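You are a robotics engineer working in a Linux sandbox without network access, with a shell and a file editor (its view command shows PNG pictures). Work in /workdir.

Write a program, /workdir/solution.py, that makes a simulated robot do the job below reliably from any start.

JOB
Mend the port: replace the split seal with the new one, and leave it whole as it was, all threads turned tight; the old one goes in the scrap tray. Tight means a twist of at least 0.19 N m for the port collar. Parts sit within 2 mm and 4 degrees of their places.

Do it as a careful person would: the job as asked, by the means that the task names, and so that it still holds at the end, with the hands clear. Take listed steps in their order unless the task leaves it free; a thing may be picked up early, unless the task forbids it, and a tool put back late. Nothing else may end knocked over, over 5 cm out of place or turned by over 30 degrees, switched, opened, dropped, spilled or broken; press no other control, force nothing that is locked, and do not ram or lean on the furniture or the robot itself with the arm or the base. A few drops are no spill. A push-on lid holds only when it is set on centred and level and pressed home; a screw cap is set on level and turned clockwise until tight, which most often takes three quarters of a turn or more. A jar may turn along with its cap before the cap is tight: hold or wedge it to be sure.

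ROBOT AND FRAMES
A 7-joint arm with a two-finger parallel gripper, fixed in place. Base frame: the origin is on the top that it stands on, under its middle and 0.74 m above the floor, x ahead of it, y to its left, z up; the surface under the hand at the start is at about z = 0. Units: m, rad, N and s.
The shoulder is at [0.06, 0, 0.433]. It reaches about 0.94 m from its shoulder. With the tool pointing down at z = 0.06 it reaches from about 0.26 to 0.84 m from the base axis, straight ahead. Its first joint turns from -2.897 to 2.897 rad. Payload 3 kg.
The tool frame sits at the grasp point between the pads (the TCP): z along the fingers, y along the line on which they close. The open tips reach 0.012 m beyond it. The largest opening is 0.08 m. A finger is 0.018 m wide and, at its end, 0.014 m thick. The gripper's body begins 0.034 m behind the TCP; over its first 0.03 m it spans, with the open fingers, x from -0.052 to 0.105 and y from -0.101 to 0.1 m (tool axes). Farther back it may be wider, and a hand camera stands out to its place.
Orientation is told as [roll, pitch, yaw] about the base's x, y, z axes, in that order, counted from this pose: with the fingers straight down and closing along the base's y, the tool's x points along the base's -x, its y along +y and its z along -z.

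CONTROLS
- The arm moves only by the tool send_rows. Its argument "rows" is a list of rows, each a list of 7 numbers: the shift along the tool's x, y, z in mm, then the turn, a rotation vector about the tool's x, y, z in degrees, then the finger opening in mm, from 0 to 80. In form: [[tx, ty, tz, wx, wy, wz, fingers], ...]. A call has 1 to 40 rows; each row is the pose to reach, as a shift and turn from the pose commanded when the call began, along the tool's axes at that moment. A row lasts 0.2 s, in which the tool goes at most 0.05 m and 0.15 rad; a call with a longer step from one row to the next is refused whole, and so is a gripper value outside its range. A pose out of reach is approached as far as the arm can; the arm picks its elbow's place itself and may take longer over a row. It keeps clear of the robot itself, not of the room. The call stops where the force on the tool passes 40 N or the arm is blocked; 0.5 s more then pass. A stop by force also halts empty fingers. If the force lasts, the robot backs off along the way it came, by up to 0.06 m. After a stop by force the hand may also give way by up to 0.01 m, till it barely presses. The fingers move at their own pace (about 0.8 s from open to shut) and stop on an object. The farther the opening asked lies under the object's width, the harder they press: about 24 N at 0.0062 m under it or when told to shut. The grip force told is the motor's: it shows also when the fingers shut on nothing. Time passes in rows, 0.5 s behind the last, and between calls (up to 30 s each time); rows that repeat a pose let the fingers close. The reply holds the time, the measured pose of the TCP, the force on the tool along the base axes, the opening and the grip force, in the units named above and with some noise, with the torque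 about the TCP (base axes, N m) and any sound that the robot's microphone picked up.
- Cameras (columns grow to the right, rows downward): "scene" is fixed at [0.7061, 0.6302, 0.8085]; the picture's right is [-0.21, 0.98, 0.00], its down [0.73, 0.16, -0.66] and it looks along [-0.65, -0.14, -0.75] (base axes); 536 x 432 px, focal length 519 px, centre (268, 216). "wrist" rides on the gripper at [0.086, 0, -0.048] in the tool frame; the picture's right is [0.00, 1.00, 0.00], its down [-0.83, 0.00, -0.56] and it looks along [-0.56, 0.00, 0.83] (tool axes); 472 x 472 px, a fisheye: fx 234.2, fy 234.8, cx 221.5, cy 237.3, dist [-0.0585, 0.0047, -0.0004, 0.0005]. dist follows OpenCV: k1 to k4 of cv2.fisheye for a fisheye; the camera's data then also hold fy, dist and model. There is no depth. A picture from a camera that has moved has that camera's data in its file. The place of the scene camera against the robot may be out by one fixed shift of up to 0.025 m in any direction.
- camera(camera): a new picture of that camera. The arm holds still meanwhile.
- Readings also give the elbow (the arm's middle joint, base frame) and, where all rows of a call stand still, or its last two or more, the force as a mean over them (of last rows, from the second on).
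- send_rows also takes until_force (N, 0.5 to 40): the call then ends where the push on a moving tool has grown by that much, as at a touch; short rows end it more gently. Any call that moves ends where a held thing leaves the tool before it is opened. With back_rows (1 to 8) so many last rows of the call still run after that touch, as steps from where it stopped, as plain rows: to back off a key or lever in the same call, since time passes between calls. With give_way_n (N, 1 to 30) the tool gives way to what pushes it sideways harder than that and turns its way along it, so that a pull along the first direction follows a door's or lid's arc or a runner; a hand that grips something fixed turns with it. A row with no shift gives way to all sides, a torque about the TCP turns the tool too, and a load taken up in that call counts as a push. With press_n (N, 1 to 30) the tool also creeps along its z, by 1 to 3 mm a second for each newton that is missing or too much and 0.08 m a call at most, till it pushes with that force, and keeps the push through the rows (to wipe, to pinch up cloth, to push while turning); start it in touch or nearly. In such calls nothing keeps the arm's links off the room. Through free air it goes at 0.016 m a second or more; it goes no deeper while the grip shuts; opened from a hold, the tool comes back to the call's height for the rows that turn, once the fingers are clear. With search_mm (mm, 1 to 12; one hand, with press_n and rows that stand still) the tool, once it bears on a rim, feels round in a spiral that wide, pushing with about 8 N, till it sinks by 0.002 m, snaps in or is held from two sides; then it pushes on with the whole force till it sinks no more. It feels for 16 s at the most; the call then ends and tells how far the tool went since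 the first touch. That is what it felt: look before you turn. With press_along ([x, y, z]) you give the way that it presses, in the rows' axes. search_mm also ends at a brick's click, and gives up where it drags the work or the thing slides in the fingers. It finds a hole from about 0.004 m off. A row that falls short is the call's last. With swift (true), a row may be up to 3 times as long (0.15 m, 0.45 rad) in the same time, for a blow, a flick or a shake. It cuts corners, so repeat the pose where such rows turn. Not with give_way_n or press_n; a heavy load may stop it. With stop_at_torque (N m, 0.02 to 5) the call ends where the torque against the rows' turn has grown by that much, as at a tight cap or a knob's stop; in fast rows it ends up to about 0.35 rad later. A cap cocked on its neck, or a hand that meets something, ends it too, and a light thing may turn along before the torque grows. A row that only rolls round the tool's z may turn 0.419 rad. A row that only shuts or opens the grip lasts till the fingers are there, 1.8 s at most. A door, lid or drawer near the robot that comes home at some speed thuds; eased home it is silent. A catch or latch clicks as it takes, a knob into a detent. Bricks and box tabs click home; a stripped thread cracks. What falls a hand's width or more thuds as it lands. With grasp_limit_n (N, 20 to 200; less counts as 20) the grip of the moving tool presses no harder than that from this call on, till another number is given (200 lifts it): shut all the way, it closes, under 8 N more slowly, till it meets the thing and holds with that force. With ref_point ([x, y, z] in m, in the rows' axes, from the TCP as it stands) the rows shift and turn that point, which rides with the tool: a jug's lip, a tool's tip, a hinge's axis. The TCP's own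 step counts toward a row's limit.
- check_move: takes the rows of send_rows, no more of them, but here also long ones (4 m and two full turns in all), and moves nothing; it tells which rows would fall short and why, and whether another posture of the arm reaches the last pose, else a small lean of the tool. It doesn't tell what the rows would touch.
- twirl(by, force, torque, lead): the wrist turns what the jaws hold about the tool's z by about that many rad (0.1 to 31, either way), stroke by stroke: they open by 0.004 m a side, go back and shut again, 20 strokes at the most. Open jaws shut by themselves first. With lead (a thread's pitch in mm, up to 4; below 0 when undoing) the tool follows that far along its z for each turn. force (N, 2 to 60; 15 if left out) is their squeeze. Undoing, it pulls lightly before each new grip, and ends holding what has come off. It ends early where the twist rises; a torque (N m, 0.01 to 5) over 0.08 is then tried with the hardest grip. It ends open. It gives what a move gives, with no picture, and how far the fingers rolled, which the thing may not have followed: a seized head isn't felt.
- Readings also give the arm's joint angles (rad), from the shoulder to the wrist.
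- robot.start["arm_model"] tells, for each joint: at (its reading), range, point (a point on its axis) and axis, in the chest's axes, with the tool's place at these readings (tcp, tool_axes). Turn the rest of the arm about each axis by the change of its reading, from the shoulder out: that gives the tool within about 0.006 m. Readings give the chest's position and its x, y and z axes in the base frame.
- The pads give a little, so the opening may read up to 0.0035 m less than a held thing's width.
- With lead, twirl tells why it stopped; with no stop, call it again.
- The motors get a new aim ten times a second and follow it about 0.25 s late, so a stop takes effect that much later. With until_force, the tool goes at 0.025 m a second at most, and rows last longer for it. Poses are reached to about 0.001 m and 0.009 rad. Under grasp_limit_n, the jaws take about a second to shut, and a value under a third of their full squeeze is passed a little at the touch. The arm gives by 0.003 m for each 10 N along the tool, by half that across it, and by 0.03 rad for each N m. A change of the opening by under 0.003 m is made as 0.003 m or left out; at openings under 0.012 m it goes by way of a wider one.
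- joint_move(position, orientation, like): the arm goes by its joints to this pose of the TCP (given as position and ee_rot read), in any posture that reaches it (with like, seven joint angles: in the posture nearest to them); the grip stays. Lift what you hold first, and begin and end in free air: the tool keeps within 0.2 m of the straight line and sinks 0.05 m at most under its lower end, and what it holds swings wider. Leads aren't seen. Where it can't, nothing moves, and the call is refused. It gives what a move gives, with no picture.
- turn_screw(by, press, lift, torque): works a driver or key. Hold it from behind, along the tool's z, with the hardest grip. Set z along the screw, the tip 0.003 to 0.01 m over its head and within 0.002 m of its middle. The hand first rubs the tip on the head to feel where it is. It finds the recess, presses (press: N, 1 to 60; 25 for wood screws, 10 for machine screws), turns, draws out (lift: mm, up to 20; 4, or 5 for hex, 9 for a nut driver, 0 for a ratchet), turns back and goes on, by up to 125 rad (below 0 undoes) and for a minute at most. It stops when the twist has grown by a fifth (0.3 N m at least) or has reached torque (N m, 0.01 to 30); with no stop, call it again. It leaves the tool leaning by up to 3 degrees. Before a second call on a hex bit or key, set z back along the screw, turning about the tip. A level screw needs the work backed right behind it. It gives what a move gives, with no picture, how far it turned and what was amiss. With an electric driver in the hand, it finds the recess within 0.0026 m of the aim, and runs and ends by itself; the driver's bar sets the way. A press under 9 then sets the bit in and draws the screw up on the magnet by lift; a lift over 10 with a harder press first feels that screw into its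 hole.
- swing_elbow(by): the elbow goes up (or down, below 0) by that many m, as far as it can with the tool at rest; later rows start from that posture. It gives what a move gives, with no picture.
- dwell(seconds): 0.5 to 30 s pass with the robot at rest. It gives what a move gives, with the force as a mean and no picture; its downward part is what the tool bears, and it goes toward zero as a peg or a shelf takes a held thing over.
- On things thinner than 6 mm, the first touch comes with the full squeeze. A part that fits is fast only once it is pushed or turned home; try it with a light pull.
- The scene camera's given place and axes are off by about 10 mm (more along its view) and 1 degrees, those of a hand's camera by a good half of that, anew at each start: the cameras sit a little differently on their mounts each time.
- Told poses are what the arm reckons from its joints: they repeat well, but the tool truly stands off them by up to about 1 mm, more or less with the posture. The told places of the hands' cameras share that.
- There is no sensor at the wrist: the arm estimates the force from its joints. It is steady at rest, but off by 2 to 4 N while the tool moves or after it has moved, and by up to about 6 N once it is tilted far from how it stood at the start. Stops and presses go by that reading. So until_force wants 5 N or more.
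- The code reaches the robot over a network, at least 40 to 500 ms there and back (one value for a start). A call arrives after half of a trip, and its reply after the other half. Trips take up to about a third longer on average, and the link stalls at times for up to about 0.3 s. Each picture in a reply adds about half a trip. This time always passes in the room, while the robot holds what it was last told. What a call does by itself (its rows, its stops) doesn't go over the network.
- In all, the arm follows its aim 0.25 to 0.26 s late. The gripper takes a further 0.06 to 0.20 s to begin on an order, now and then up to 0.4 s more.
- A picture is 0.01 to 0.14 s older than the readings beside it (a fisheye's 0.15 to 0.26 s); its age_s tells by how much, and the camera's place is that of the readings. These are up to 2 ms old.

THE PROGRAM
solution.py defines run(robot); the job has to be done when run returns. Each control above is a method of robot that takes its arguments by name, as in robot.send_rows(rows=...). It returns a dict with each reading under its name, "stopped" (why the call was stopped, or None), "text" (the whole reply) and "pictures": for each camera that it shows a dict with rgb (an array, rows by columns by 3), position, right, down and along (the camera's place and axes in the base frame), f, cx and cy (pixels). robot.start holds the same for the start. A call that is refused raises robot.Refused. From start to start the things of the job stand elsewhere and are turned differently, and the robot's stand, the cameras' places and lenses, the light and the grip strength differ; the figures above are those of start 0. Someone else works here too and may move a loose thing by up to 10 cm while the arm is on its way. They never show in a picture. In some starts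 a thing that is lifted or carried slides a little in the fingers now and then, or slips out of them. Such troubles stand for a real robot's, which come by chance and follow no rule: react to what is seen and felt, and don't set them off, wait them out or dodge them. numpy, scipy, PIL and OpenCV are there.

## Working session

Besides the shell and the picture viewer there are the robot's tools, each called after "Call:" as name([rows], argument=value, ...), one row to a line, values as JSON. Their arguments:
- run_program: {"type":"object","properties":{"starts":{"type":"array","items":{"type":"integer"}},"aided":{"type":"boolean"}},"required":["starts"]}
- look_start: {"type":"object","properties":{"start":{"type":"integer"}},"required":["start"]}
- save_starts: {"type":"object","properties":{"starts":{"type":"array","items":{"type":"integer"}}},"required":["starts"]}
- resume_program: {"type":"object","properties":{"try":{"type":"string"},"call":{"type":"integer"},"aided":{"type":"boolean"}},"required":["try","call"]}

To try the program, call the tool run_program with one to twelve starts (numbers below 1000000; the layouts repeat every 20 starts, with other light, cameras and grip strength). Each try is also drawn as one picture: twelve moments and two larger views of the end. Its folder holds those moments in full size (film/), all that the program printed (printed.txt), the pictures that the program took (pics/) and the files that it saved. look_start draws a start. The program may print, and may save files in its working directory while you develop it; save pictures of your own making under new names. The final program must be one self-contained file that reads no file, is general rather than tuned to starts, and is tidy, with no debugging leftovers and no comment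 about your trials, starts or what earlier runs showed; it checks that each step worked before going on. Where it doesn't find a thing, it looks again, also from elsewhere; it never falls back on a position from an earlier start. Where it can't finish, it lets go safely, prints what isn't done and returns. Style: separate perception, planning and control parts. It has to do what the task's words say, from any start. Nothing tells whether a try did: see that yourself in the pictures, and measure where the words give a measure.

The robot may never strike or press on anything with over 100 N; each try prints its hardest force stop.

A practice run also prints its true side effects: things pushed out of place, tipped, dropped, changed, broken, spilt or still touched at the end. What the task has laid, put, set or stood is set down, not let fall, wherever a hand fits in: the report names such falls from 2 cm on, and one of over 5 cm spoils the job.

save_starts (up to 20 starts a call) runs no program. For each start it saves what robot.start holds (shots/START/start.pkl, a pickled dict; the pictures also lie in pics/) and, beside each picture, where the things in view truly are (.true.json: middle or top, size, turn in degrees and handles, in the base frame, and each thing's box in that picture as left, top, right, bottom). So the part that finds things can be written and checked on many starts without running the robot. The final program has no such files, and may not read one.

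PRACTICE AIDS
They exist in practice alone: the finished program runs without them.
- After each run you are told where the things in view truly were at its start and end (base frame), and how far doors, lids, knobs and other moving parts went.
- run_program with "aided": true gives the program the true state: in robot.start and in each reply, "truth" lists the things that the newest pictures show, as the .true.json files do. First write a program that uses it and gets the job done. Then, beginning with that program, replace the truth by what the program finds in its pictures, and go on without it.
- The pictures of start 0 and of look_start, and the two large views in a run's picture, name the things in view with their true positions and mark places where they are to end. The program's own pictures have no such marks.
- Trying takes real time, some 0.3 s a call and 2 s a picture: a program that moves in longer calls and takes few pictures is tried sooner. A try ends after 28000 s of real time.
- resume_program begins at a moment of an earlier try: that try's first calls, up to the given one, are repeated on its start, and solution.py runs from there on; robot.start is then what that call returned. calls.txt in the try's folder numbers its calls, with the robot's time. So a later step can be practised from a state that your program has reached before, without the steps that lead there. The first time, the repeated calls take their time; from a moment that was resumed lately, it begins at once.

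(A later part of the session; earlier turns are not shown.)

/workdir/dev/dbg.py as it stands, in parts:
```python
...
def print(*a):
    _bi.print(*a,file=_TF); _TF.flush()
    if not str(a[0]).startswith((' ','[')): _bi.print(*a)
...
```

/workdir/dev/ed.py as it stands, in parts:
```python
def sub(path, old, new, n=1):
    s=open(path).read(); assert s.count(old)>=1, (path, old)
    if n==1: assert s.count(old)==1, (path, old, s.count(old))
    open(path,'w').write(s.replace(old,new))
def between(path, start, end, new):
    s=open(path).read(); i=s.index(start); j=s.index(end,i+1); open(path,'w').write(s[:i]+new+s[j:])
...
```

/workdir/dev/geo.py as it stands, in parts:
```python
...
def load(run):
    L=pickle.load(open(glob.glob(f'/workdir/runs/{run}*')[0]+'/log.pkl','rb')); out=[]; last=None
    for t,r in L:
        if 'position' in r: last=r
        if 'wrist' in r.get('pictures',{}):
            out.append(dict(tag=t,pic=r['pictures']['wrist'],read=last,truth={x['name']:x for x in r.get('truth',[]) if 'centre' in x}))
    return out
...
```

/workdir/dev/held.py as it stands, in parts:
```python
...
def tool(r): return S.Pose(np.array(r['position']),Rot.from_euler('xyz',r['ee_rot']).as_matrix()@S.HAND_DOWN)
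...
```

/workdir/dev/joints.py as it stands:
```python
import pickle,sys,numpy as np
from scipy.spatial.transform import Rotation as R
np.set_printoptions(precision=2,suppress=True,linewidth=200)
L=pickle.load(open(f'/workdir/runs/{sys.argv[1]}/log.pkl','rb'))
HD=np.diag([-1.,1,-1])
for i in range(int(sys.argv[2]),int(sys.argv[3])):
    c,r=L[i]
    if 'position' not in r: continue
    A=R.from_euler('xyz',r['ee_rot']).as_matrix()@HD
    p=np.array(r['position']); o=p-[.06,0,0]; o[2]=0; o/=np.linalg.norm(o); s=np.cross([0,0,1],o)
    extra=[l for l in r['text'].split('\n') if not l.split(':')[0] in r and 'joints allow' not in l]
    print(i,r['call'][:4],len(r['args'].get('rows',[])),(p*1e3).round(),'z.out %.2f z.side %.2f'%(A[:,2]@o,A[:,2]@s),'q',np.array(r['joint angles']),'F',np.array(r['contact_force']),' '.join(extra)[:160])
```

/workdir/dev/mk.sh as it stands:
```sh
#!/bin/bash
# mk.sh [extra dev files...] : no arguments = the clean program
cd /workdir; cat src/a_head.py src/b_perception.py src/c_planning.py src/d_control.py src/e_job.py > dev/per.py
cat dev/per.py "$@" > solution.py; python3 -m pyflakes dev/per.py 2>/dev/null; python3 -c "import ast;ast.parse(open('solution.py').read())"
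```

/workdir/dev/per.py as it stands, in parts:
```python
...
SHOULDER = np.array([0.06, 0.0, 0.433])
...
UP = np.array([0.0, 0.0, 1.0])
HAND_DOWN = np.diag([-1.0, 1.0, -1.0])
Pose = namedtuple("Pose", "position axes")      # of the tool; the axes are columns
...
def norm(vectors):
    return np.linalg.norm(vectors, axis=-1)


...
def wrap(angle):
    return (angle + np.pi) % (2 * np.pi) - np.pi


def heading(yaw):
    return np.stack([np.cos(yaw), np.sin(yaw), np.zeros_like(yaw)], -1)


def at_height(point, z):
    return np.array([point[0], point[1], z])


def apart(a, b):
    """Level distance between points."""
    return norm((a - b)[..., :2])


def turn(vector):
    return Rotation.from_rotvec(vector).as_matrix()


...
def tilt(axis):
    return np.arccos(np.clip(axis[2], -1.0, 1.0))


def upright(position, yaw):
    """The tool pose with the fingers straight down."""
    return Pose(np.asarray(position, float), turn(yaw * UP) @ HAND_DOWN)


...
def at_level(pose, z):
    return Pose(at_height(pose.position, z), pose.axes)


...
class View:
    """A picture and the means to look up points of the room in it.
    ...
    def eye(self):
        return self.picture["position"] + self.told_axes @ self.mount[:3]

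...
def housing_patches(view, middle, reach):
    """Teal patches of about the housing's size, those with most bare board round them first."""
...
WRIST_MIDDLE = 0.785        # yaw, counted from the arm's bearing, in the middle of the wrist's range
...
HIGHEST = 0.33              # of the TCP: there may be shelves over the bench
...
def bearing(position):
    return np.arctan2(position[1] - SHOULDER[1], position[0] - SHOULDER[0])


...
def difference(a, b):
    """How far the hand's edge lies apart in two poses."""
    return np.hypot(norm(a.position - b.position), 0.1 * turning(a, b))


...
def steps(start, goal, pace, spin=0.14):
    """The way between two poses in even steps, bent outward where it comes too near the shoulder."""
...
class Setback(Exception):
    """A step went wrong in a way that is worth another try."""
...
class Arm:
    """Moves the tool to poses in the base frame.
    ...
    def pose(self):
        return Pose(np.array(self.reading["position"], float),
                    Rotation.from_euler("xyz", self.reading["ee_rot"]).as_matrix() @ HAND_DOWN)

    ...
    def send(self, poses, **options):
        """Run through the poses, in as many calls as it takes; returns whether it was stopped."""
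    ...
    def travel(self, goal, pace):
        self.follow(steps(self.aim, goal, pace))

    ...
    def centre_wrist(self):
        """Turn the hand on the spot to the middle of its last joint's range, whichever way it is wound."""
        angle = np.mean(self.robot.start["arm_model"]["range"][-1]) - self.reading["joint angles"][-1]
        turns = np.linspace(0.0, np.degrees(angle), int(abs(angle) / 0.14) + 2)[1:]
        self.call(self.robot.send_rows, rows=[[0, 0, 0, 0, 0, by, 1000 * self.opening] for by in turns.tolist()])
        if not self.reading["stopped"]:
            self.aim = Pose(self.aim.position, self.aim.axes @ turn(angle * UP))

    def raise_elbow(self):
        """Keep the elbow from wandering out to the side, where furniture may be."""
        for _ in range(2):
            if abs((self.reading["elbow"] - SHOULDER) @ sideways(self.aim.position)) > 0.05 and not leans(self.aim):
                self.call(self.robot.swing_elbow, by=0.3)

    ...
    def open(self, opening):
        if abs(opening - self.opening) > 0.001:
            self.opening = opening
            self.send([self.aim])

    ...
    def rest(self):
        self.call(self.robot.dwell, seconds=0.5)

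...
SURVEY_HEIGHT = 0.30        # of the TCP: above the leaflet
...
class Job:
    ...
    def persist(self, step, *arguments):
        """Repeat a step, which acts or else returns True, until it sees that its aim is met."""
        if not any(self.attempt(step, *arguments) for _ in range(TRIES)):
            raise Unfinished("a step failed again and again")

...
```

```bash
cd /workdir && python dev/joints.py 056_start217 0 24 | cut -c1-330; head -12 runs/056_start217/trace.txt | cut -c1-200; python - <<'E'
import pickle,numpy as np,sys
sys.path.insert(0,'dev'); from per import *
np.set_printoptions(precision=3,suppress=True)
L=pickle.load(open('runs/056_start217/log.pkl','rb'))
print(L[0][1]['ee_rot'],L[0][1]['arm_model']['range'])
P=[r['pictures'] for t,r in L if r.get('pictures')]
r=L[1][1]; tool=Pose(np.array(r['position']),Rotation.from_euler('xyz',r['ee_rot']).as_matrix()@HAND_DOWN)
print(housing_patches(View(P[1]['wrist'],tool=tool,opening=0.08),tool.position,0.45)); print(housing_patches(View(P[2]['scene']),SHOULDER,0.9))
E
```

```text
0 star 0 [-251.  501.  350.] z.out 0.00 z.side 0.00 q [ 0.21 -0.94  1.64  1.94  0.99  1.3   1.51] F [0. 0. 0.] 
1 dwel 0 [-251.  501.  350.] z.out -0.00 z.side -0.00 q [ 0.21 -0.94  1.64  1.94  0.99  1.3   1.51] F [0.1 0.  0. ] 
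3 dwel 0 [-251.  501.  350.] z.out -0.00 z.side -0.00 q [ 0.21 -0.94  1.64  1.94  0.99  1.3   1.51] F [ 0.  -0.1 -0.1] 
5 send 17 [-251.  500.  350.] z.out -0.00 z.side 0.00 q [ 0.2  -0.84  1.7   1.95  0.9   1.23 -0.74] F [ 0.  -0.3  0.3] 
6 swin 0 [-251.  500.  350.] z.out -0.00 z.side -0.00 q [ 0.2  -0.84  1.7   1.95  0.9   1.23 -0.74] F [-0.1 -0.3  0.2] 
7 swin 0 [-251.  500.  350.] z.out -0.00 z.side -0.00 q [ 0.2  -0.84  1.7   1.95  0.9   1.23 -0.74] F [ 0.  -0.3  0.3] 
8 send 2 [-251.  501.  300.] z.out -0.00 z.side 0.00 q [ 0.15 -0.87  1.79  1.98  0.96  1.15 -0.77] F [-0.3 -0.1  0.3] 
9 swin 0 [-251.  500.  300.] z.out -0.00 z.side -0.00 q [ 0.14 -0.84  1.81  1.98  0.93  1.12 -0.75] F [-0.9  0.1  0.7] 
10 swin 0 [-251.  500.  300.] z.out -0.00 z.side -0.00 q [ 0.14 -0.84  1.81  1.98  0.93  1.12 -0.75] F [-0.8  0.1  0.7] 
11 send 12 [-83. 569. 301.] z.out -0.00 z.side 0.00 q [-0.13 -1.57  1.41  1.95  1.51  1.72 -1.56] F [-0.5 -0.9 -0.1] 
12 send 8 [-251.  500.  299.] z.out 0.00 z.side -0.01 q [ 0.2  -1.41  1.5   1.95  1.39  1.57 -0.92] F [-0.9  1.   0.9] 
13 send 3 [-251.  500.  319.] z.out 0.00 z.side -0.01 q [ 0.19 -1.4   1.46  1.94  1.37  1.6  -0.92] F [ 0.  -0.3 -0.5] 
14 dwel 0 [-251.  500.  319.] z.out 0.00 z.side -0.01 q [ 0.19 -1.4   1.46  1.94  1.37  1.6  -0.92] F [ 0.1 -0.2 -0.6] 
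16 dwel 0 [-251.  500.  319.] z.out 0.00 z.side -0.01 q [ 0.19 -1.4   1.46  1.94  1.37  1.6  -0.92] F [ 0.  -0.3 -0.6] 
18 send 1 [-251.  500.  319.] z.out 0.00 z.side -0.01 q [ 0.19 -1.4   1.46  1.94  1.37  1.6  -0.79] F [-0.7 -0.6 -0.2] 
19 swin 0 [-250.  501.  319.] z.out -0.00 z.side -0.00 q [ 0.17 -0.86  1.75  1.97  0.94  1.18 -0.63] F [0.3 1.2 0.1] 
20 swin 0 [-250.  500.  319.] z.out 0.00 z.side -0.00 q [ 0.17 -0.86  1.75  1.97  0.94  1.18 -0.63] F [-0.1  1.3  0. ] 
21 send 1 [-250.  500.  299.] z.out -0.00 z.side -0.00 q [ 0.15 -0.88  1.79  1.98  0.96  1.15 -0.64] F [-1.3 -0.6 -0.6] 
22 swin 0 [-250.  500.  299.] z.out 0.00 z.side -0.00 q [ 0.15 -0.88  1.79  1.98  0.96  1.15 -0.65] F [-1.2 -0.2 -0.6] 
23 swin 0 [-250.  500.  299.] z.out 0.00 z.side -0.00 q [ 0.15 -0.88  1.79  1.98  0.96  1.15 -0.65] F [-1.2 -0.2 -0.6] 
[c12 p2] get_bearings  -> EXC Snagged('a pose was out of reach') 
Trying again: a pose was out of reach.
[c13 p2] get_free  -> True 
[c25 p4] get_bearings  -> EXC Snagged('a pose was out of reach') 
Trying again: a pose was out of reach.
[c26 p4] get_free  -> True 
[c38 p6] get_bearings  -> EXC Snagged('a pose was out of reach') 
Trying again: a pose was out of reach.
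[c39 p6] get_free  -> True 
[c51 p8] get_bearings  -> EXC Snagged('a pose was out of reach') 
Trying again: a pose was out of reach.
[c52 p8] get_free  -> True 
[0.0, 0.0, 0.0] [[-2.86234, 2.86234], [-1.72788, 1.72788], [-2.86234, 2.86234], [0.10472, 3.03687], [-2.86234, 2.86234], [-0.57596, 3.12414], [-3.64774, 2.07694]]
[Patch(centre=array([0.15 , 0.562, 0.052]), yaw=np.float64(0.44610554827744153), length=0.1351318634033203, width=0.08768744659423827)]
[Patch(centre=array([0.163, 0.567, 0.052]), yaw=np.float64(0.7853981633974483), length=0.09164102783203125, width=0.06618519058227539)]
```

```bash
cd /workdir; cat > dev/postures.py <<'E'
import pickle,glob,numpy as np,sys
np.set_printoptions(precision=2,suppress=True,linewidth=200,sign=' ',floatmode='fixed')
R=[]
for f in glob.glob('shots/*/start.pkl'):
    s=pickle.load(open(f,'rb')); q=np.array(s['joint angles']); p=np.array(s['position']); b=np.arctan2(p[1],p[0]-0.06)
    side=(np.array(s['elbow'])-(0.06,0,0.433))@(-np.sin(b),np.cos(b),0)
    R.append((abs(q[2]),int(f.split('/')[1]),q,p,b,side,np.array(s['ee_rot'])))
R.sort(key=lambda r:-r[0]); print(len(R),np.percentile([r[0] for r in R],[50,75,90,95]))
for r in R[:int(sys.argv[1])]: print(r[1],r[1]%20,'q',r[2],'p',r[3],'b %.2f side %.2f'%(r[4],r[5]),'rot',r[6])
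P=np.array([r[3] for r in R]); print(P.min(0),P.max(0),np.percentile(np.hypot(P[:,0]-.06,P[:,1]),[0,5,50,95,100]),np.percentile([r[4] for r in R],[0,5,50,95,100]))
E
python dev/postures.py 14
```

```text
80 [ 0.03  0.04  0.08  0.36]
1001 1 q [ 0.44 -0.20 -0.84  2.61 -0.23  0.68 -0.21] p [ 0.46 -0.16  0.30] b -0.38 side -0.05 rot [ 0.00  0.00  0.00]
15 15 q [ 0.25 -0.24 -0.61  2.59 -0.20  0.76 -0.20] p [ 0.46 -0.14  0.33] b -0.34 side -0.04 rot [ 0.00 -0.00  0.00]
1038 18 q [ 1.38 -0.39  0.50  2.69  0.25  0.82  1.67] p [-0.05  0.37  0.34] b 1.86 side 0.06 rot [ 0.00 -0.00  0.00]
1017 17 q [ 2.20  0.20 -0.43  2.18  0.12  0.78  1.70] p [-0.05  0.54  0.30] b 1.78 side 0.02 rot [ 0.00  0.00  0.00]
1030 10 q [ 1.99  0.21 -0.36  2.19  0.11  0.76  1.56] p [ 0.02  0.55  0.29] b 1.63 side 0.02 rot [-0.00  0.00  0.00]
1020 0 q [ 1.29 -0.05  0.35  2.47  0.03  0.72  1.62] p [ 0.03  0.47  0.31] b 1.64 side 0.01 rot [ 0.00  0.00  0.00]
1010 10 q [ 1.25 -0.13  0.25  2.45  0.04  0.81  1.47] p [ 0.09  0.47  0.34] b 1.50 side 0.01 rot [ 0.00  0.00  0.00]
18 18 q [ 2.23  0.10 -0.21  2.36  0.03  0.68  1.99] p [-0.16  0.46  0.29] b 2.02 side 0.01 rot [ 0.00  0.00  0.00]
1060 0 q [ 0.99 -0.17  0.06  2.63  0.02  0.68  1.04] p [ 0.27  0.37  0.31] b 1.05 side 0.00 rot [ 0.00  0.00  0.00]
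1052 12 q [ 1.07 -0.10  0.06  2.51  0.01  0.74  1.12] p [ 0.25  0.41  0.32] b 1.13 side 0.00 rot [-0.00  0.00  0.00]
1008 8 q [ 0.27 -0.12  0.06  2.62  0.01  0.64  0.32] p [ 0.47  0.14  0.29] b 0.33 side 0.00 rot [ 0.00  0.00  0.00]
13 13 q [ 0.62 -0.06  0.06  2.60  0.01  0.60  0.67] p [ 0.40  0.27  0.28] b 0.67 side 0.00 rot [ 0.00  0.00  0.00]
1022 2 q [-0.54 -0.34 -0.05  2.72 -0.02  0.76 -0.56] p [ 0.38 -0.21  0.33] b -0.58 side -0.00 rot [ 0.00  0.00 -0.00]
7 7 q [ 1.14 -0.07  0.05  2.51  0.00  0.71  1.18] p [ 0.23  0.43  0.31] b 1.19 side 0.00 rot [-0.00  0.00  0.00]
[-0.16 -0.53  0.26] [ 0.54  0.55  0.37] [ 0.37  0.38  0.45  0.54  0.56] [-2.06 -1.58  0.63  1.65  2.02]
```

```bash
cd /workdir && cat > dev/post.py <<'E'


def run(robot):
    np.set_printoptions(precision=2,suppress=True,linewidth=200)
    arm=Arm(robot)
    def show(t): print(t,np.array(arm.reading['joint angles']),arm.pose.position,np.array(arm.reading['ee_rot']),'t%.1f'%arm.reading['time_s'],arm.reading['stopped'])
    show('start')
    angle=bearing(arm.aim.position)
    arm.travel(at_level(arm.aim,max(arm.aim.position[2],SURVEY_HEIGHT)),0.03)
    arm.travel(Pose(at_height(SHOULDER+0.35*heading(angle),HIGHEST),arm.aim.axes),0.03); show('in')
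    mid=float(np.mean(robot.start['arm_model']['range'][-1]))
    try:
        arm.reading=robot.joint_move(position=arm.aim.position.tolist(),orientation=[0.0,0.0,float(wrap(angle+WRIST_MIDDLE))],like=[float(angle),-0.4,0.0,2.7,0.0,0.8,mid])
        show('moved'); print([l[:150] for l in arm.reading['text'].split('\n') if l.split(':')[0] not in arm.reading][:2])
        goal=upright(arm.aim.position,angle+WRIST_MIDDLE); print('off %.4f'%difference(goal,arm.pose))
        arm.aim=goal; g=upright(at_height(SHOULDER+0.5*heading(angle*0.7),0.3),angle*0.7+0.3); arm.send(steps(goal,g,0.03)); show('on'); print('off %.4f'%difference(g,arm.pose))
    except robot.Refused as e: print('refused',e)
E
dev/mk.sh dev/post.py
```

```text
(no output)
```

Call:
run_program(starts=[217,1001,70,1017], aided=true)

```text
start 217: the program crashed; ended at 5 s after 2 calls; force stops 0; side effects: none; picture: runs/057_start217/film.png
truly, at the start (base frame, m): new seal middle [0.083, 0.39, 0.012], turned 71.0 degrees; port window middle [0.163, 0.573, 0.076], turned 45.0 degrees; silver pressure ring middle [0.163, 0.573, 0.085], turned 45.0 degrees; port collar middle [0.163, 0.573, 0.076], turned 45.0 degrees; scrap tray top [0.322, 0.697, 0.012], turned 45.0 degrees
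truly, at the end (base frame, m): new seal middle [0.083, 0.39, 0.012], turned 71.0 degrees; port window middle [0.163, 0.573, 0.076], turned 45.0 degrees; silver pressure ring middle [0.163, 0.573, 0.085], turned 45.0 degrees; port collar middle [0.163, 0.573, 0.076], turned 45.0 degrees; scrap tray top [0.322, 0.697, 0.012], turned 45.0 degrees
start [ 0.21 -0.94  1.64  1.94  0.99  1.3   1.51] [-0.25  0.5   0.35] [0. 0. 0.] t0.0 None
Traceback (most recent call last):
  File "solution.py", line 1086, in follow
    if self.send(way) or difference(self.pose, goal) > 0.007:
       ~~~~~~~~~^^^^^
  File "solution.py", line 1070, in send
    raise Snagged("a pose was out of reach", batch[-1])
<run_path>.Snagged: a pose was out of reach

The above exception was the direct cause of the following exception:

Traceback (most recent call last):
  File "solution.py", line 1718, in run
    arm.travel(Pose(at_height(SHOULDER+0.35*heading(angle),HIGHEST),arm.aim.axes),0.03); show('in')
    ~~~~~~~~~~^^^^^^^^^^^^^^^^^^^^^^^^^^^^^^^^^^^^^^^^^^^^^^^^^^^^^^^^^^^^^^^^^^^^^^^^^
  File "solution.py", line 1096, in travel
    self.follow(steps(self.aim, goal, pace))
    ~~~~~~~~~~~^^^^^^^^^^^^^^^^^^^^^^^^^^^^^
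  File "solution.py", line 1092, in follow
    raise Snagged(str(snag), goal) from snag
<run_path>.Snagged: a pose was out of reach

start 1001: the program ran to its end; ended at 6 s after 4 calls; force stops 0; side effects: none; picture: runs/057_start1001/film.png
truly, at the start (base frame, m): new seal middle [0.365, 0.251, 0.012], turned -165.0 degrees; port window middle [0.52, 0.19, 0.076], turned 0.0 degrees; silver pressure ring middle [0.52, 0.19, 0.085], turned 0.0 degrees; port collar middle [0.52, 0.19, 0.076], turned 0.0 degrees; scrap tray top [0.72, 0.165, 0.012], turned 0.0 degrees; teal dive housing middle [0.52, 0.19, 0.039], turned 0.0 degrees
truly, at the end (base frame, m): new seal middle [0.365, 0.251, 0.012], turned -165.0 degrees; port window middle [0.52, 0.19, 0.076], turned 0.0 degrees; silver pressure ring middle [0.52, 0.19, 0.085], turned 0.0 degrees; port collar middle [0.52, 0.19, 0.076], turned 0.0 degrees; scrap tray top [0.72, 0.165, 0.012], turned 0.0 degrees; teal dive housing middle [0.52, 0.19, 0.039], turned 0.0 degrees; housing repair board middle [0.52, 0.195, 0.008], turned 0.0 degrees; scrap tray middle [0.72, 0.165, 0.019], turned 0.0 degrees
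start [ 0.44 -0.2  -0.84  2.61 -0.23  0.68 -0.21] [ 0.46 -0.16  0.3 ] [0. 0. 0.] t0.0 None
in [ 0.24 -0.57 -0.67  2.81 -0.46  0.85 -0.03] [ 0.38 -0.13  0.33] [-0. -0.  0.] t2.0 None
moved [-0.29 -0.46 -0.1   2.82 -0.06  0.78 -0.74] [ 0.39 -0.13  0.33] [0.   0.   0.41] t3.8 None
[]
off 0.0005
on [-0.24  0.06 -0.02  2.38  0.    0.72 -0.3 ] [ 0.54 -0.13  0.3 ] [0.   0.01 0.04] t5.8 None
off 0.0006

start 70: the program ran to its end; ended at 3 s after 3 calls; force stops 0; side effects: none; picture: runs/057_start70/film.png
truly, at the start (base frame, m): new seal middle [0.009, 0.336, 0.012], turned -180.0 degrees; port window middle [0.163, 0.431, 0.076], turned 45.0 degrees; silver pressure ring middle [0.163, 0.431, 0.085], turned 45.0 degrees; port collar middle [0.163, 0.431, 0.076], turned 45.0 degrees; scrap tray top [0.322, 0.555, 0.012], turned 45.0 degrees; housing port leaflet middle [-0.005, 0.662, 0.133], turned 48.0 degrees; teal dive housing middle [0.163, 0.431, 0.039], turned 45.0 degrees; housing repair board middle [0.159, 0.435, 0.008], turned 45.0 degrees
truly, at the end (base frame, m): new seal middle [0.009, 0.336, 0.012], turned -180.0 degrees; port window middle [0.163, 0.431, 0.076], turned 45.0 degrees; silver pressure ring middle [0.163, 0.431, 0.085], turned 45.0 degrees; port collar middle [0.163, 0.431, 0.076], turned 45.0 degrees; scrap tray top [0.322, 0.555, 0.012], turned 45.0 degrees; teal dive housing middle [0.163, 0.431, 0.039], turned 45.0 degrees; housing repair board middle [0.159, 0.435, 0.008], turned 45.0 degrees; housing port leaflet middle [-0.005, 0.662, 0.133], turned 48.0 degrees
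start [ 0.64  0.92  1.48  2.32 -1.11  1.09 -3.47] [-0.18  0.43  0.26] [-0. -0.  0.] t0.0 None
in [ 0.07  1.04  1.98  2.74 -1.    1.24 -3.46] [-0.11  0.31  0.33] [0. 0. 0.] t2.8 None
refused it found no way there; nothing moved

start 1017: the program ran to its end; ended at 10 s after 3 calls; force stops 0; side effects: none; picture: runs/057_start1017/film.png
truly, at the start (base frame, m): new seal middle [0.083, 0.39, 0.012], turned 71.0 degrees; port window middle [0.163, 0.573, 0.076], turned 45.0 degrees; silver pressure ring middle [0.163, 0.573, 0.085], turned 45.0 degrees; port collar middle [0.163, 0.573, 0.076], turned 45.0 degrees; scrap tray top [0.322, 0.697, 0.012], turned 45.0 degrees; housing port leaflet middle [0.001, 0.785, 0.133], turned 47.0 degrees; teal dive housing middle [0.163, 0.573, 0.039], turned 45.0 degrees; housing repair board middle [0.159, 0.576, 0.008], turned 45.0 degrees
truly, at the end (base frame, m): new seal middle [0.083, 0.39, 0.012], turned 71.0 degrees; port window middle [0.163, 0.573, 0.076], turned 45.0 degrees; silver pressure ring middle [0.163, 0.573, 0.085], turned 45.0 degrees; port collar middle [0.163, 0.573, 0.076], turned 45.0 degrees; scrap tray top [0.322, 0.697, 0.012], turned 45.0 degrees; teal dive housing middle [0.163, 0.573, 0.039], turned 45.0 degrees; housing repair board middle [0.159, 0.576, 0.008], turned 45.0 degrees; scrap tray middle [0.322, 0.697, 0.019], turned 45.0 degrees; housing port leaflet middle [0.001, 0.785, 0.133], turned 47.0 degrees
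start [ 2.2   0.2  -0.43  2.18  0.12  0.78  1.7 ] [-0.05  0.54  0.3 ] [0. 0. 0.] t0.0 None
in [ 2.11 -0.49 -0.36  2.82 -0.24  0.79  1.96] [-0.01  0.34  0.33] [0. 0. 0.] t2.2 None
moved [ 1.76 -0.46  0.03  2.83  0.02  0.78 -0.8 ] [-0.01  0.34  0.33] [ 0.   -0.    2.57] t6.8 None
[]
off 0.0007
on [ 1.37  0.05 -0.12  2.38  0.01  0.71 -0.3 ] [0.22 0.47 0.3 ] [0.   0.   1.54] t9.8 None
off 0.0008
```

```bash
cd /workdir; cat > dev/fk.py <<'E'
import pickle,numpy as np,sys
sys.path.insert(0,'dev'); from per import *
from scipy.optimize import least_squares
np.set_printoptions(precision=2,suppress=True,linewidth=200)
S=pickle.load(open('runs/056_start217/log.pkl','rb'))[0][1]; M=S['arm_model']
CH=np.array(S['chest position'])
def fk(q):
    Rm=np.eye(3); t=np.zeros(3); pts=[]
    for a,p,ax,qi in zip(M['at'],M['point'],M['axis'],q):
        p=np.array(p); pts.append(Rm@p+t+CH); r=turn(np.array(ax)*(qi-a)); t=t+Rm@(p-r@p); Rm=Rm@r
    return Rm@np.array(M['tcp'])+t+CH, Rm@np.array(M['tool_axes']).T, np.array(pts)
def standard(b,r,z):
    def f(x):
        p,A,_=fk([b,x[0],0,x[1],0,x[2],-0.785]); return np.r_[p-at_height(SHOULDER+r*heading(b),z),A[:,2]+UP]
    x=least_squares(f,[0,2.4,0.8]).x; return np.array([b,x[0],0,x[1],0,x[2],-0.785])
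if __name__=='__main__':
  for q in ([0.21,-0.94,1.64,1.94,0.99,1.3,1.51],[0.64,0.92,1.48,2.32,-1.11,1.09,-3.47]):
    q=np.array(q); p0=fk(q)[0]; b=bearing(p0); print(p0,b,apart(p0,SHOULDER),'elbow',fk(q)[2][3])
    for r in (apart(p0,SHOULDER),0.45,0.35):
        g=standard(b,r,0.33); P=[fk(q+(g-q)*s) for s in np.linspace(0,1,21)]; T=np.array([x[0] for x in P])
        line=p0+np.linspace(0,1,50)[:,None]*(T[-1]-p0)
        print('  r%.2f'%r,g,'dev %.2f'%norm(T[:,None]-line).min(1).max(),'z %.2f..%.2f'%(T[:,2].min(),T[:,2].max()),'r %.2f..%.2f'%(apart(T,SHOULDER).min(),apart(T,SHOULDER).max()),'tilt %.2f'%max(tilt(-x[1][:,2]) for x in P),'db %.2f'%max(abs(bearing(t)-b) for t in T))
E
python dev/fk.py
```

```text
[-0.25  0.5   0.35] 2.129324245607613 0.5901866437056815 elbow [-0.21  0.03  0.61]
  r0.59 [ 2.13  0.24  0.    2.03  0.    0.87 -0.79] dev 0.26 z 0.33..0.60 r 0.56..0.59 tilt 0.39 db 0.09
  r0.45 [ 2.13 -0.14  0.    2.52  0.    0.76 -0.79] dev 0.20 z 0.33..0.54 r 0.45..0.59 tilt 0.30 db 0.04
  r0.35 [ 2.13 -0.46  0.    2.82  0.    0.78 -0.79] dev 0.17 z 0.33..0.51 r 0.35..0.59 tilt 0.28 db 0.06
[-0.18  0.43  0.26] 2.078808187994498 0.4944949752225347 elbow [0.22 0.22 0.62]
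  r0.49 [ 2.08 -0.02  0.    2.37  0.    0.78 -0.79] dev 0.12 z 0.16..0.33 r 0.42..0.49 tilt 0.40 db 0.06
  r0.45 [ 2.08 -0.14  0.    2.52  0.    0.76 -0.79] dev 0.14 z 0.17..0.33 r 0.40..0.49 tilt 0.43 db 0.06
  r0.35 [ 2.08 -0.46  0.    2.82  0.    0.78 -0.79] dev 0.14 z 0.17..0.33 r 0.34..0.49 tilt 0.52 db 0.10
```

```bash
cd /workdir; python - <<'E'
import pickle,glob,numpy as np
B={}
for f in glob.glob('shots/*/start.pkl'):
    s=pickle.load(open(f,'rb')); p=s['position']; B.setdefault(int(f.split('/')[1])%20,[]).append(round(float(np.arctan2(p[1],p[0]-0.06)),1))
print({k:sorted(v) for k,v in sorted(B.items())})
E
```

```text
{0: [1.1, 1.1, 1.3, 1.6, 1.7], 1: [-0.4, 0.1, 1.0], 2: [-0.6, -0.6, 0.4, 0.9, 0.9], 3: [0.3, 0.6, 0.8], 4: [0.0, 0.4, 0.6], 5: [0.2, 0.4], 6: [0.1, 1.1], 7: [0.6, 1.2], 8: [0.3, 0.6], 9: [-2.1, -1.7, -1.6, -1.5, -1.3, -1.2], 10: [0.8, 0.9, 0.9, 0.9, 1.0, 1.3, 1.3, 1.4, 1.5, 1.6], 11: [0.6, 0.6, 1.1, 1.2, 1.3, 1.5], 12: [0.4, 0.9, 0.9, 1.1], 13: [-0.3, 0.0, 0.3, 0.7], 14: [0.1, 0.4, 0.7, 1.0], 15: [-0.4, -0.3], 16: [-1.9, -1.6, -1.5, -1.5, -0.9], 17: [0.7, 0.8, 1.0, 1.8], 18: [0.6, 1.6, 1.9, 2.0], 19: [-0.0, -0.0, 0.4, 0.8]}
```

Call:
save_starts(starts=[2010,2017,2018,2030,2037,2038,2050,2057,2058,2070,2077,2078,2090,2097,2098,2000,2011,2020,2031,2040])

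```text
shots/2010: start.pkl, pics/000_scene.true.json, pics/000_wrist.true.json
shots/2017: start.pkl, pics/000_scene.true.json, pics/000_wrist.true.json
shots/2018: start.pkl, pics/000_scene.true.json, pics/000_wrist.true.json
shots/2030: start.pkl, pics/000_scene.true.json, pics/000_wrist.true.json
shots/2037: start.pkl, pics/000_scene.true.json, pics/000_wrist.true.json
shots/2038: start.pkl, pics/000_scene.true.json, pics/000_wrist.true.json
shots/2050: start.pkl, pics/000_scene.true.json, pics/000_wrist.true.json
shots/2057: start.pkl, pics/000_scene.true.json, pics/000_wrist.true.json
shots/2058: start.pkl, pics/000_scene.true.json, pics/000_wrist.true.json
shots/2070: start.pkl, pics/000_scene.true.json, pics/000_wrist.true.json
shots/2077: start.pkl, pics/000_scene.true.json, pics/000_wrist.true.json
shots/2078: start.pkl, pics/000_scene.true.json, pics/000_wrist.true.json
shots/2090: start.pkl, pics/000_scene.true.json, pics/000_wrist.true.json
shots/2097: start.pkl, pics/000_scene.true.json, pics/000_wrist.true.json
shots/2098: start.pkl, pics/000_scene.true.json, pics/000_wrist.true.json
shots/2000: start.pkl, pics/000_scene.true.json, pics/000_wrist.true.json
shots/2011: start.pkl, pics/000_scene.true.json, pics/000_wrist.true.json
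shots/2020: start.pkl, pics/000_scene.true.json, pics/000_wrist.true.json
shots/2031: start.pkl, pics/000_scene.true.json, pics/000_wrist.true.json
shots/2040: start.pkl, pics/000_scene.true.json, pics/000_wrist.true.json
```

Call:
save_starts(starts=[2118,2138,2158,2178,2198,2218,2238,2258,2278,2298,2117,2137,2157,2177,2197,2217,2237,2257,2277,2297])

```text
shots/2118: start.pkl, pics/000_scene.true.json, pics/000_wrist.true.json
shots/2138: start.pkl, pics/000_scene.true.json, pics/000_wrist.true.json
shots/2158: start.pkl, pics/000_scene.true.json, pics/000_wrist.true.json
shots/2178: start.pkl, pics/000_scene.true.json, pics/000_wrist.true.json
shots/2198: start.pkl, pics/000_scene.true.json, pics/000_wrist.true.json
shots/2218: start.pkl, pics/000_scene.true.json, pics/000_wrist.true.json
shots/2238: start.pkl, pics/000_scene.true.json, pics/000_wrist.true.json
shots/2258: start.pkl, pics/000_scene.true.json, pics/000_wrist.true.json
shots/2278: start.pkl, pics/000_scene.true.json, pics/000_wrist.true.json
shots/2298: start.pkl, pics/000_scene.true.json, pics/000_wrist.true.json
shots/2117: start.pkl, pics/000_scene.true.json, pics/000_wrist.true.json
shots/2137: start.pkl, pics/000_scene.true.json, pics/000_wrist.true.json
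shots/2157: start.pkl, pics/000_scene.true.json, pics/000_wrist.true.json
shots/2177: start.pkl, pics/000_scene.true.json, pics/000_wrist.true.json
shots/2197: start.pkl, pics/000_scene.true.json, pics/000_wrist.true.json
shots/2217: start.pkl, pics/000_scene.true.json, pics/000_wrist.true.json
shots/2237: start.pkl, pics/000_scene.true.json, pics/000_wrist.true.json
shots/2257: start.pkl, pics/000_scene.true.json, pics/000_wrist.true.json
shots/2277: start.pkl, pics/000_scene.true.json, pics/000_wrist.true.json
shots/2297: start.pkl, pics/000_scene.true.json, pics/000_wrist.true.json
```

Call:
save_starts(starts=[2318,2338,2358,2378,2398,2418,2438,2458,2478,2498,2311,2331,2351,2371,2391,2400,2420,2440,2460,2480])

```text
shots/2318: start.pkl, pics/000_scene.true.json, pics/000_wrist.true.json
shots/2338: start.pkl, pics/000_scene.true.json, pics/000_wrist.true.json
shots/2358: start.pkl, pics/000_scene.true.json, pics/000_wrist.true.json
shots/2378: start.pkl, pics/000_scene.true.json, pics/000_wrist.true.json
shots/2398: start.pkl, pics/000_scene.true.json, pics/000_wrist.true.json
shots/2418: start.pkl, pics/000_scene.true.json, pics/000_wrist.true.json
shots/2438: start.pkl, pics/000_scene.true.json, pics/000_wrist.true.json
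shots/2458: start.pkl, pics/000_scene.true.json, pics/000_wrist.true.json
shots/2478: start.pkl, pics/000_scene.true.json, pics/000_wrist.true.json
shots/2498: start.pkl, pics/000_scene.true.json, pics/000_wrist.true.json
shots/2311: start.pkl, pics/000_scene.true.json, pics/000_wrist.true.json
shots/2331: start.pkl, pics/000_scene.true.json, pics/000_wrist.true.json
shots/2351: start.pkl, pics/000_scene.true.json, pics/000_wrist.true.json
shots/2371: start.pkl, pics/000_scene.true.json, pics/000_wrist.true.json
shots/2391: start.pkl, pics/000_scene.true.json, pics/000_wrist.true.json
shots/2400: start.pkl, pics/000_scene.true.json, pics/000_wrist.true.json
shots/2420: start.pkl, pics/000_scene.true.json, pics/000_wrist.true.json
shots/2440: start.pkl, pics/000_scene.true.json, pics/000_wrist.true.json
shots/2460: start.pkl, pics/000_scene.true.json, pics/000_wrist.true.json
shots/2480: start.pkl, pics/000_scene.true.json, pics/000_wrist.true.json
```

```bash
cd /workdir; python dev/postures.py 9
```

```text
140 [ 0.03  0.07  0.61  1.15]
2311 11 q [ 0.37  1.15  1.89  2.50 -1.07  1.42 -3.39] p [-0.15  0.36  0.36] b 2.11 side -0.29 rot [-0.00  0.00  0.00]
2198 18 q [ 0.50  1.05  1.82  2.33 -1.03  1.38 -3.44] p [-0.18  0.40  0.37] b 2.10 side -0.27 rot [ 0.00  0.00  0.00]
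2400 0 q [ 0.48  1.05  1.79  2.40 -1.06  1.33 -3.40] p [-0.18  0.38  0.35] b 2.12 side -0.27 rot [ 0.00 -0.00  0.00]
2378 18 q [ 0.37  1.05  1.71  2.60 -1.17  1.20 -3.35] p [-0.15  0.34  0.28] b 2.12 side -0.28 rot [ 0.00 -0.00  0.00]
2020 0 q [ 0.29 -0.89  1.68  2.08  0.99  1.18  1.50] p [-0.24  0.47  0.31] b 2.14 side 0.22 rot [ 0.00  0.00  0.00]
2297 17 q [ 0.63  0.94  1.50  2.33 -1.11  1.11 -3.46] p [-0.18  0.43  0.27] b 2.09 side -0.25 rot [ 0.00  0.00 -0.00]
2237 17 q [ 0.83 -0.87  1.29  2.76  1.03  1.02  1.25] p [-0.08  0.33  0.28] b 1.99 side 0.24 rot [ 0.00 -0.00  0.00]
2318 18 q [ 0.92 -0.89  1.14  2.74  0.91  1.10  1.33] p [-0.09  0.32  0.32] b 2.01 side 0.23 rot [ 0.00 -0.01  0.01]
2158 18 q [ 1.00 -0.24  0.89  2.62  0.29  0.70  1.65] p [-0.06  0.41  0.30] b 1.86 side 0.06 rot [ 0.00  0.00  0.00]
[-0.24 -0.53  0.26] [ 0.54  0.55  0.37] [ 0.36  0.38  0.45  0.54  0.57] [-2.06 -1.49  0.95  2.02  2.14]
```

```bash
cd /workdir; cat > dev/fk2.py <<'E'
from fk import *
Q=[[0.21,-0.94,1.64,1.94,0.99,1.3,1.51],[0.64,0.92,1.48,2.32,-1.11,1.09,-3.47]]+[pickle.load(open(f'shots/{s}/start.pkl','rb'))['joint angles'] for s in (2311,2198,2400,2378,2020,2237,2318,2158)]
def leg(q,g):
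    P=[fk(q+(g-q)*s) for s in np.linspace(0,1,21)]; T=np.array([x[0] for x in P]); line=T[0]+np.linspace(0,1,50)[:,None]*(T[-1]-T[0])
    return 'dev %.2f sink %.2f z %.2f..%.2f r %.2f..%.2f tilt %.2f'%(norm(T[:,None]-line).min(1).max(),min(T[0,2],T[-1,2])-T[:,2].min(),T[:,2].min(),T[:,2].max(),apart(T,SHOULDER).min(),apart(T,SHOULDER).max(),max(tilt(-x[1][:,2]) for x in P))
for q in Q:
    q=np.array(q); p0=fk(q)[0]; b=bearing(p0)
    def f(x):
        p,A,_=fk([b-q[2],0,q[2],x[1],0,x[2],-0.785]); return np.r_[p[2]-0.33,A[:,2]+UP]
    x=least_squares(f,[0,2.4,0.8]).x; via=np.array([b-q[2],0,q[2],x[1],0,x[2],-0.785])
    print(q[:3],'r%.2f'%apart(p0,SHOULDER),'via r%.3f'%apart(fk(via)[0],SHOULDER),leg(q,via),'| direct',leg(q,standard(b,apart(p0,SHOULDER),0.33))[:18])
print(via)
E
PYTHONPATH=dev python dev/fk2.py
```

```text
Traceback (most recent call last):
  File "/workdir/dev/fk2.py", line 1, in <module>
    from fk import *
  File "/workdir/dev/fk.py", line 2, in <module>
    sys.path.insert(0,'dev'); from per import *
                              ^^^^^^^^^^^^^^^^^
  File "/workdir/dev/per.py", line 18, in <module>
    import cv2
ModuleNotFoundError: No module named 'cv2'
```

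```bash
cd /workdir && python dev/fk2.py
```

```text
[ 0.21 -0.94  1.64] r0.59 via r0.501 dev 0.04 sink 0.00 z 0.33..0.37 r 0.50..0.59 tilt 0.05 | direct dev 0.26 sink 0.00
[0.64 0.92 1.48] r0.49 via r0.501 dev 0.01 sink 0.00 z 0.26..0.33 r 0.48..0.50 tilt 0.09 | direct dev 0.12 sink 0.10
[0.37 1.15 1.89] r0.42 via r0.501 dev 0.02 sink 0.00 z 0.33..0.36 r 0.42..0.50 tilt 0.13 | direct dev 0.21 sink 0.17
[0.5  1.05 1.82] r0.47 via r0.501 dev 0.03 sink 0.00 z 0.33..0.37 r 0.46..0.50 tilt 0.10 | direct dev 0.19 sink 0.15
[0.48 1.05 1.79] r0.45 via r0.501 dev 0.02 sink 0.00 z 0.33..0.35 r 0.45..0.50 tilt 0.11 | direct dev 0.20 sink 0.16
[0.37 1.05 1.71] r0.40 via r0.501 dev 0.01 sink 0.00 z 0.28..0.33 r 0.40..0.50 tilt 0.14 | direct dev 0.18 sink 0.14
[ 0.29 -0.89  1.68] r0.56 via r0.501 dev 0.02 sink 0.00 z 0.32..0.34 r 0.50..0.56 tilt 0.06 | direct dev 0.22 sink 0.00
[ 0.83 -0.87  1.29] r0.36 via r0.501 dev 0.02 sink 0.00 z 0.28..0.33 r 0.36..0.50 tilt 0.12 | direct dev 0.04 sink 0.00
[ 0.92 -0.89  1.14] r0.36 via r0.501 dev 0.01 sink 0.00 z 0.32..0.33 r 0.36..0.50 tilt 0.10 | direct dev 0.05 sink 0.00
[ 1.   -0.24  0.89] r0.42 via r0.501 dev 0.00 sink 0.00 z 0.30..0.33 r 0.42..0.50 tilt 0.01 | direct dev 0.00 sink 0.00
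[ 0.98  0.    0.89  2.35  0.    0.79 -0.79]
```

```bash
cd /workdir && python - <<'E'
import sys; sys.path.insert(0,'dev')
from fk import *
def f(x):
    p,A,_=fk([0,0,0,x[0],0,x[1],-0.785]); return np.r_[p[2]-0.31,A[:,2]+UP]
x=least_squares(f,[2.4,0.8]).x; print(x.round(3).tolist(),fk([0,0,0,x[0],0,x[1],-0.785])[0].round(4).tolist())
E
cat dev/ed.py | head -20; grep -n "centre_wrist" src/*.py; grep -n "^AMONG_THINGS" src/*.py
```

```text
[2.414, 0.728] [0.5474, -0.0001, 0.31]
def sub(path, old, new, n=1):
    s=open(path).read(); assert s.count(old)>=1, (path, old)
    if n==1: assert s.count(old)==1, (path, old, s.count(old))
    open(path,'w').write(s.replace(old,new))
def between(path, start, end, new):
    s=open(path).read(); i=s.index(start); j=s.index(end,i+1); open(path,'w').write(s[:i]+new+s[j:])
A,B,C,D,E=['/workdir/src/'+f for f in ('a_head.py','b_perception.py','c_planning.py','d_control.py','e_job.py')]
src/d_control.py:118:    def centre_wrist(self):
src/e_job.py:150:        arm.centre_wrist()
src/c_planning.py:21:AMONG_THINGS = 0.125        # under this height of the TCP the hand sinks slowly
```

```bash
cd /workdir && PYTHONPATH=dev:$PYTHONPATH python - <<'E'
from ed import *
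sub(C,'''AMONG_THINGS = 0.125        # under this height of the TCP the hand sinks slowly
''','''AMONG_THINGS = 0.125        # under this height of the TCP the hand sinks slowly
PLUMB_REACH, PLUMB_HEIGHT = 0.487, 0.31     # of the TCP, with the upper arm standing straight up
PLUMB_ELBOW, PLUMB_WRIST = 2.414, 0.728     # and the angles of those two joints then
''')
between(D,'    def centre_wrist(self):','    def raise_elbow(self):','''    def untwist(self):
        """Bring an elbow that lies far out to the side round to the top, and the wrist to the middle of its range.

        The way leads through the posture with the upper arm straight up, where its twist leaves the tool at rest.
        """
        twist, angle = self.reading["joint angles"][2], float(bearing(self.aim.position))
        if abs(twist) < 1.0:
            return
        goal = upright(at_height(SHOULDER + PLUMB_REACH * heading(angle), PLUMB_HEIGHT), angle + WRIST_MIDDLE)
        for left in (twist, 0.0):
            if self.call(self.robot.joint_move, position=goal.position.tolist(),
                         orientation=[0.0, 0.0, wrap(angle + WRIST_MIDDLE)],
                         like=[angle - left, 0.0, left, PLUMB_ELBOW, 0.0, PLUMB_WRIST, -WRIST_MIDDLE]):
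                raise Setback("the arm was stopped while its elbow came round")
            self.aim = goal

''')
sub(E,'        arm.centre_wrist()\n','        arm.untwist()\n')
E
cat > dev/post.py <<'E'


def run(robot):
    np.set_printoptions(precision=2,suppress=True,linewidth=200)
    job=Job(robot); arm=job.arm; _c=arm.call
    def call(control,**k):
        r=_c(control,**k)
        if 'like' in k: print(' jm',np.array(arm.reading['joint angles']),arm.pose.position,'t%.1f'%arm.reading['time_s'])
        return r
    arm.call=call
    job.persist(job.get_bearings); print('bearings ok',np.array(arm.reading['joint angles']),'t%.0f'%arm.reading['time_s'])
E
dev/mk.sh dev/post.py
```

```text
(no output)
```

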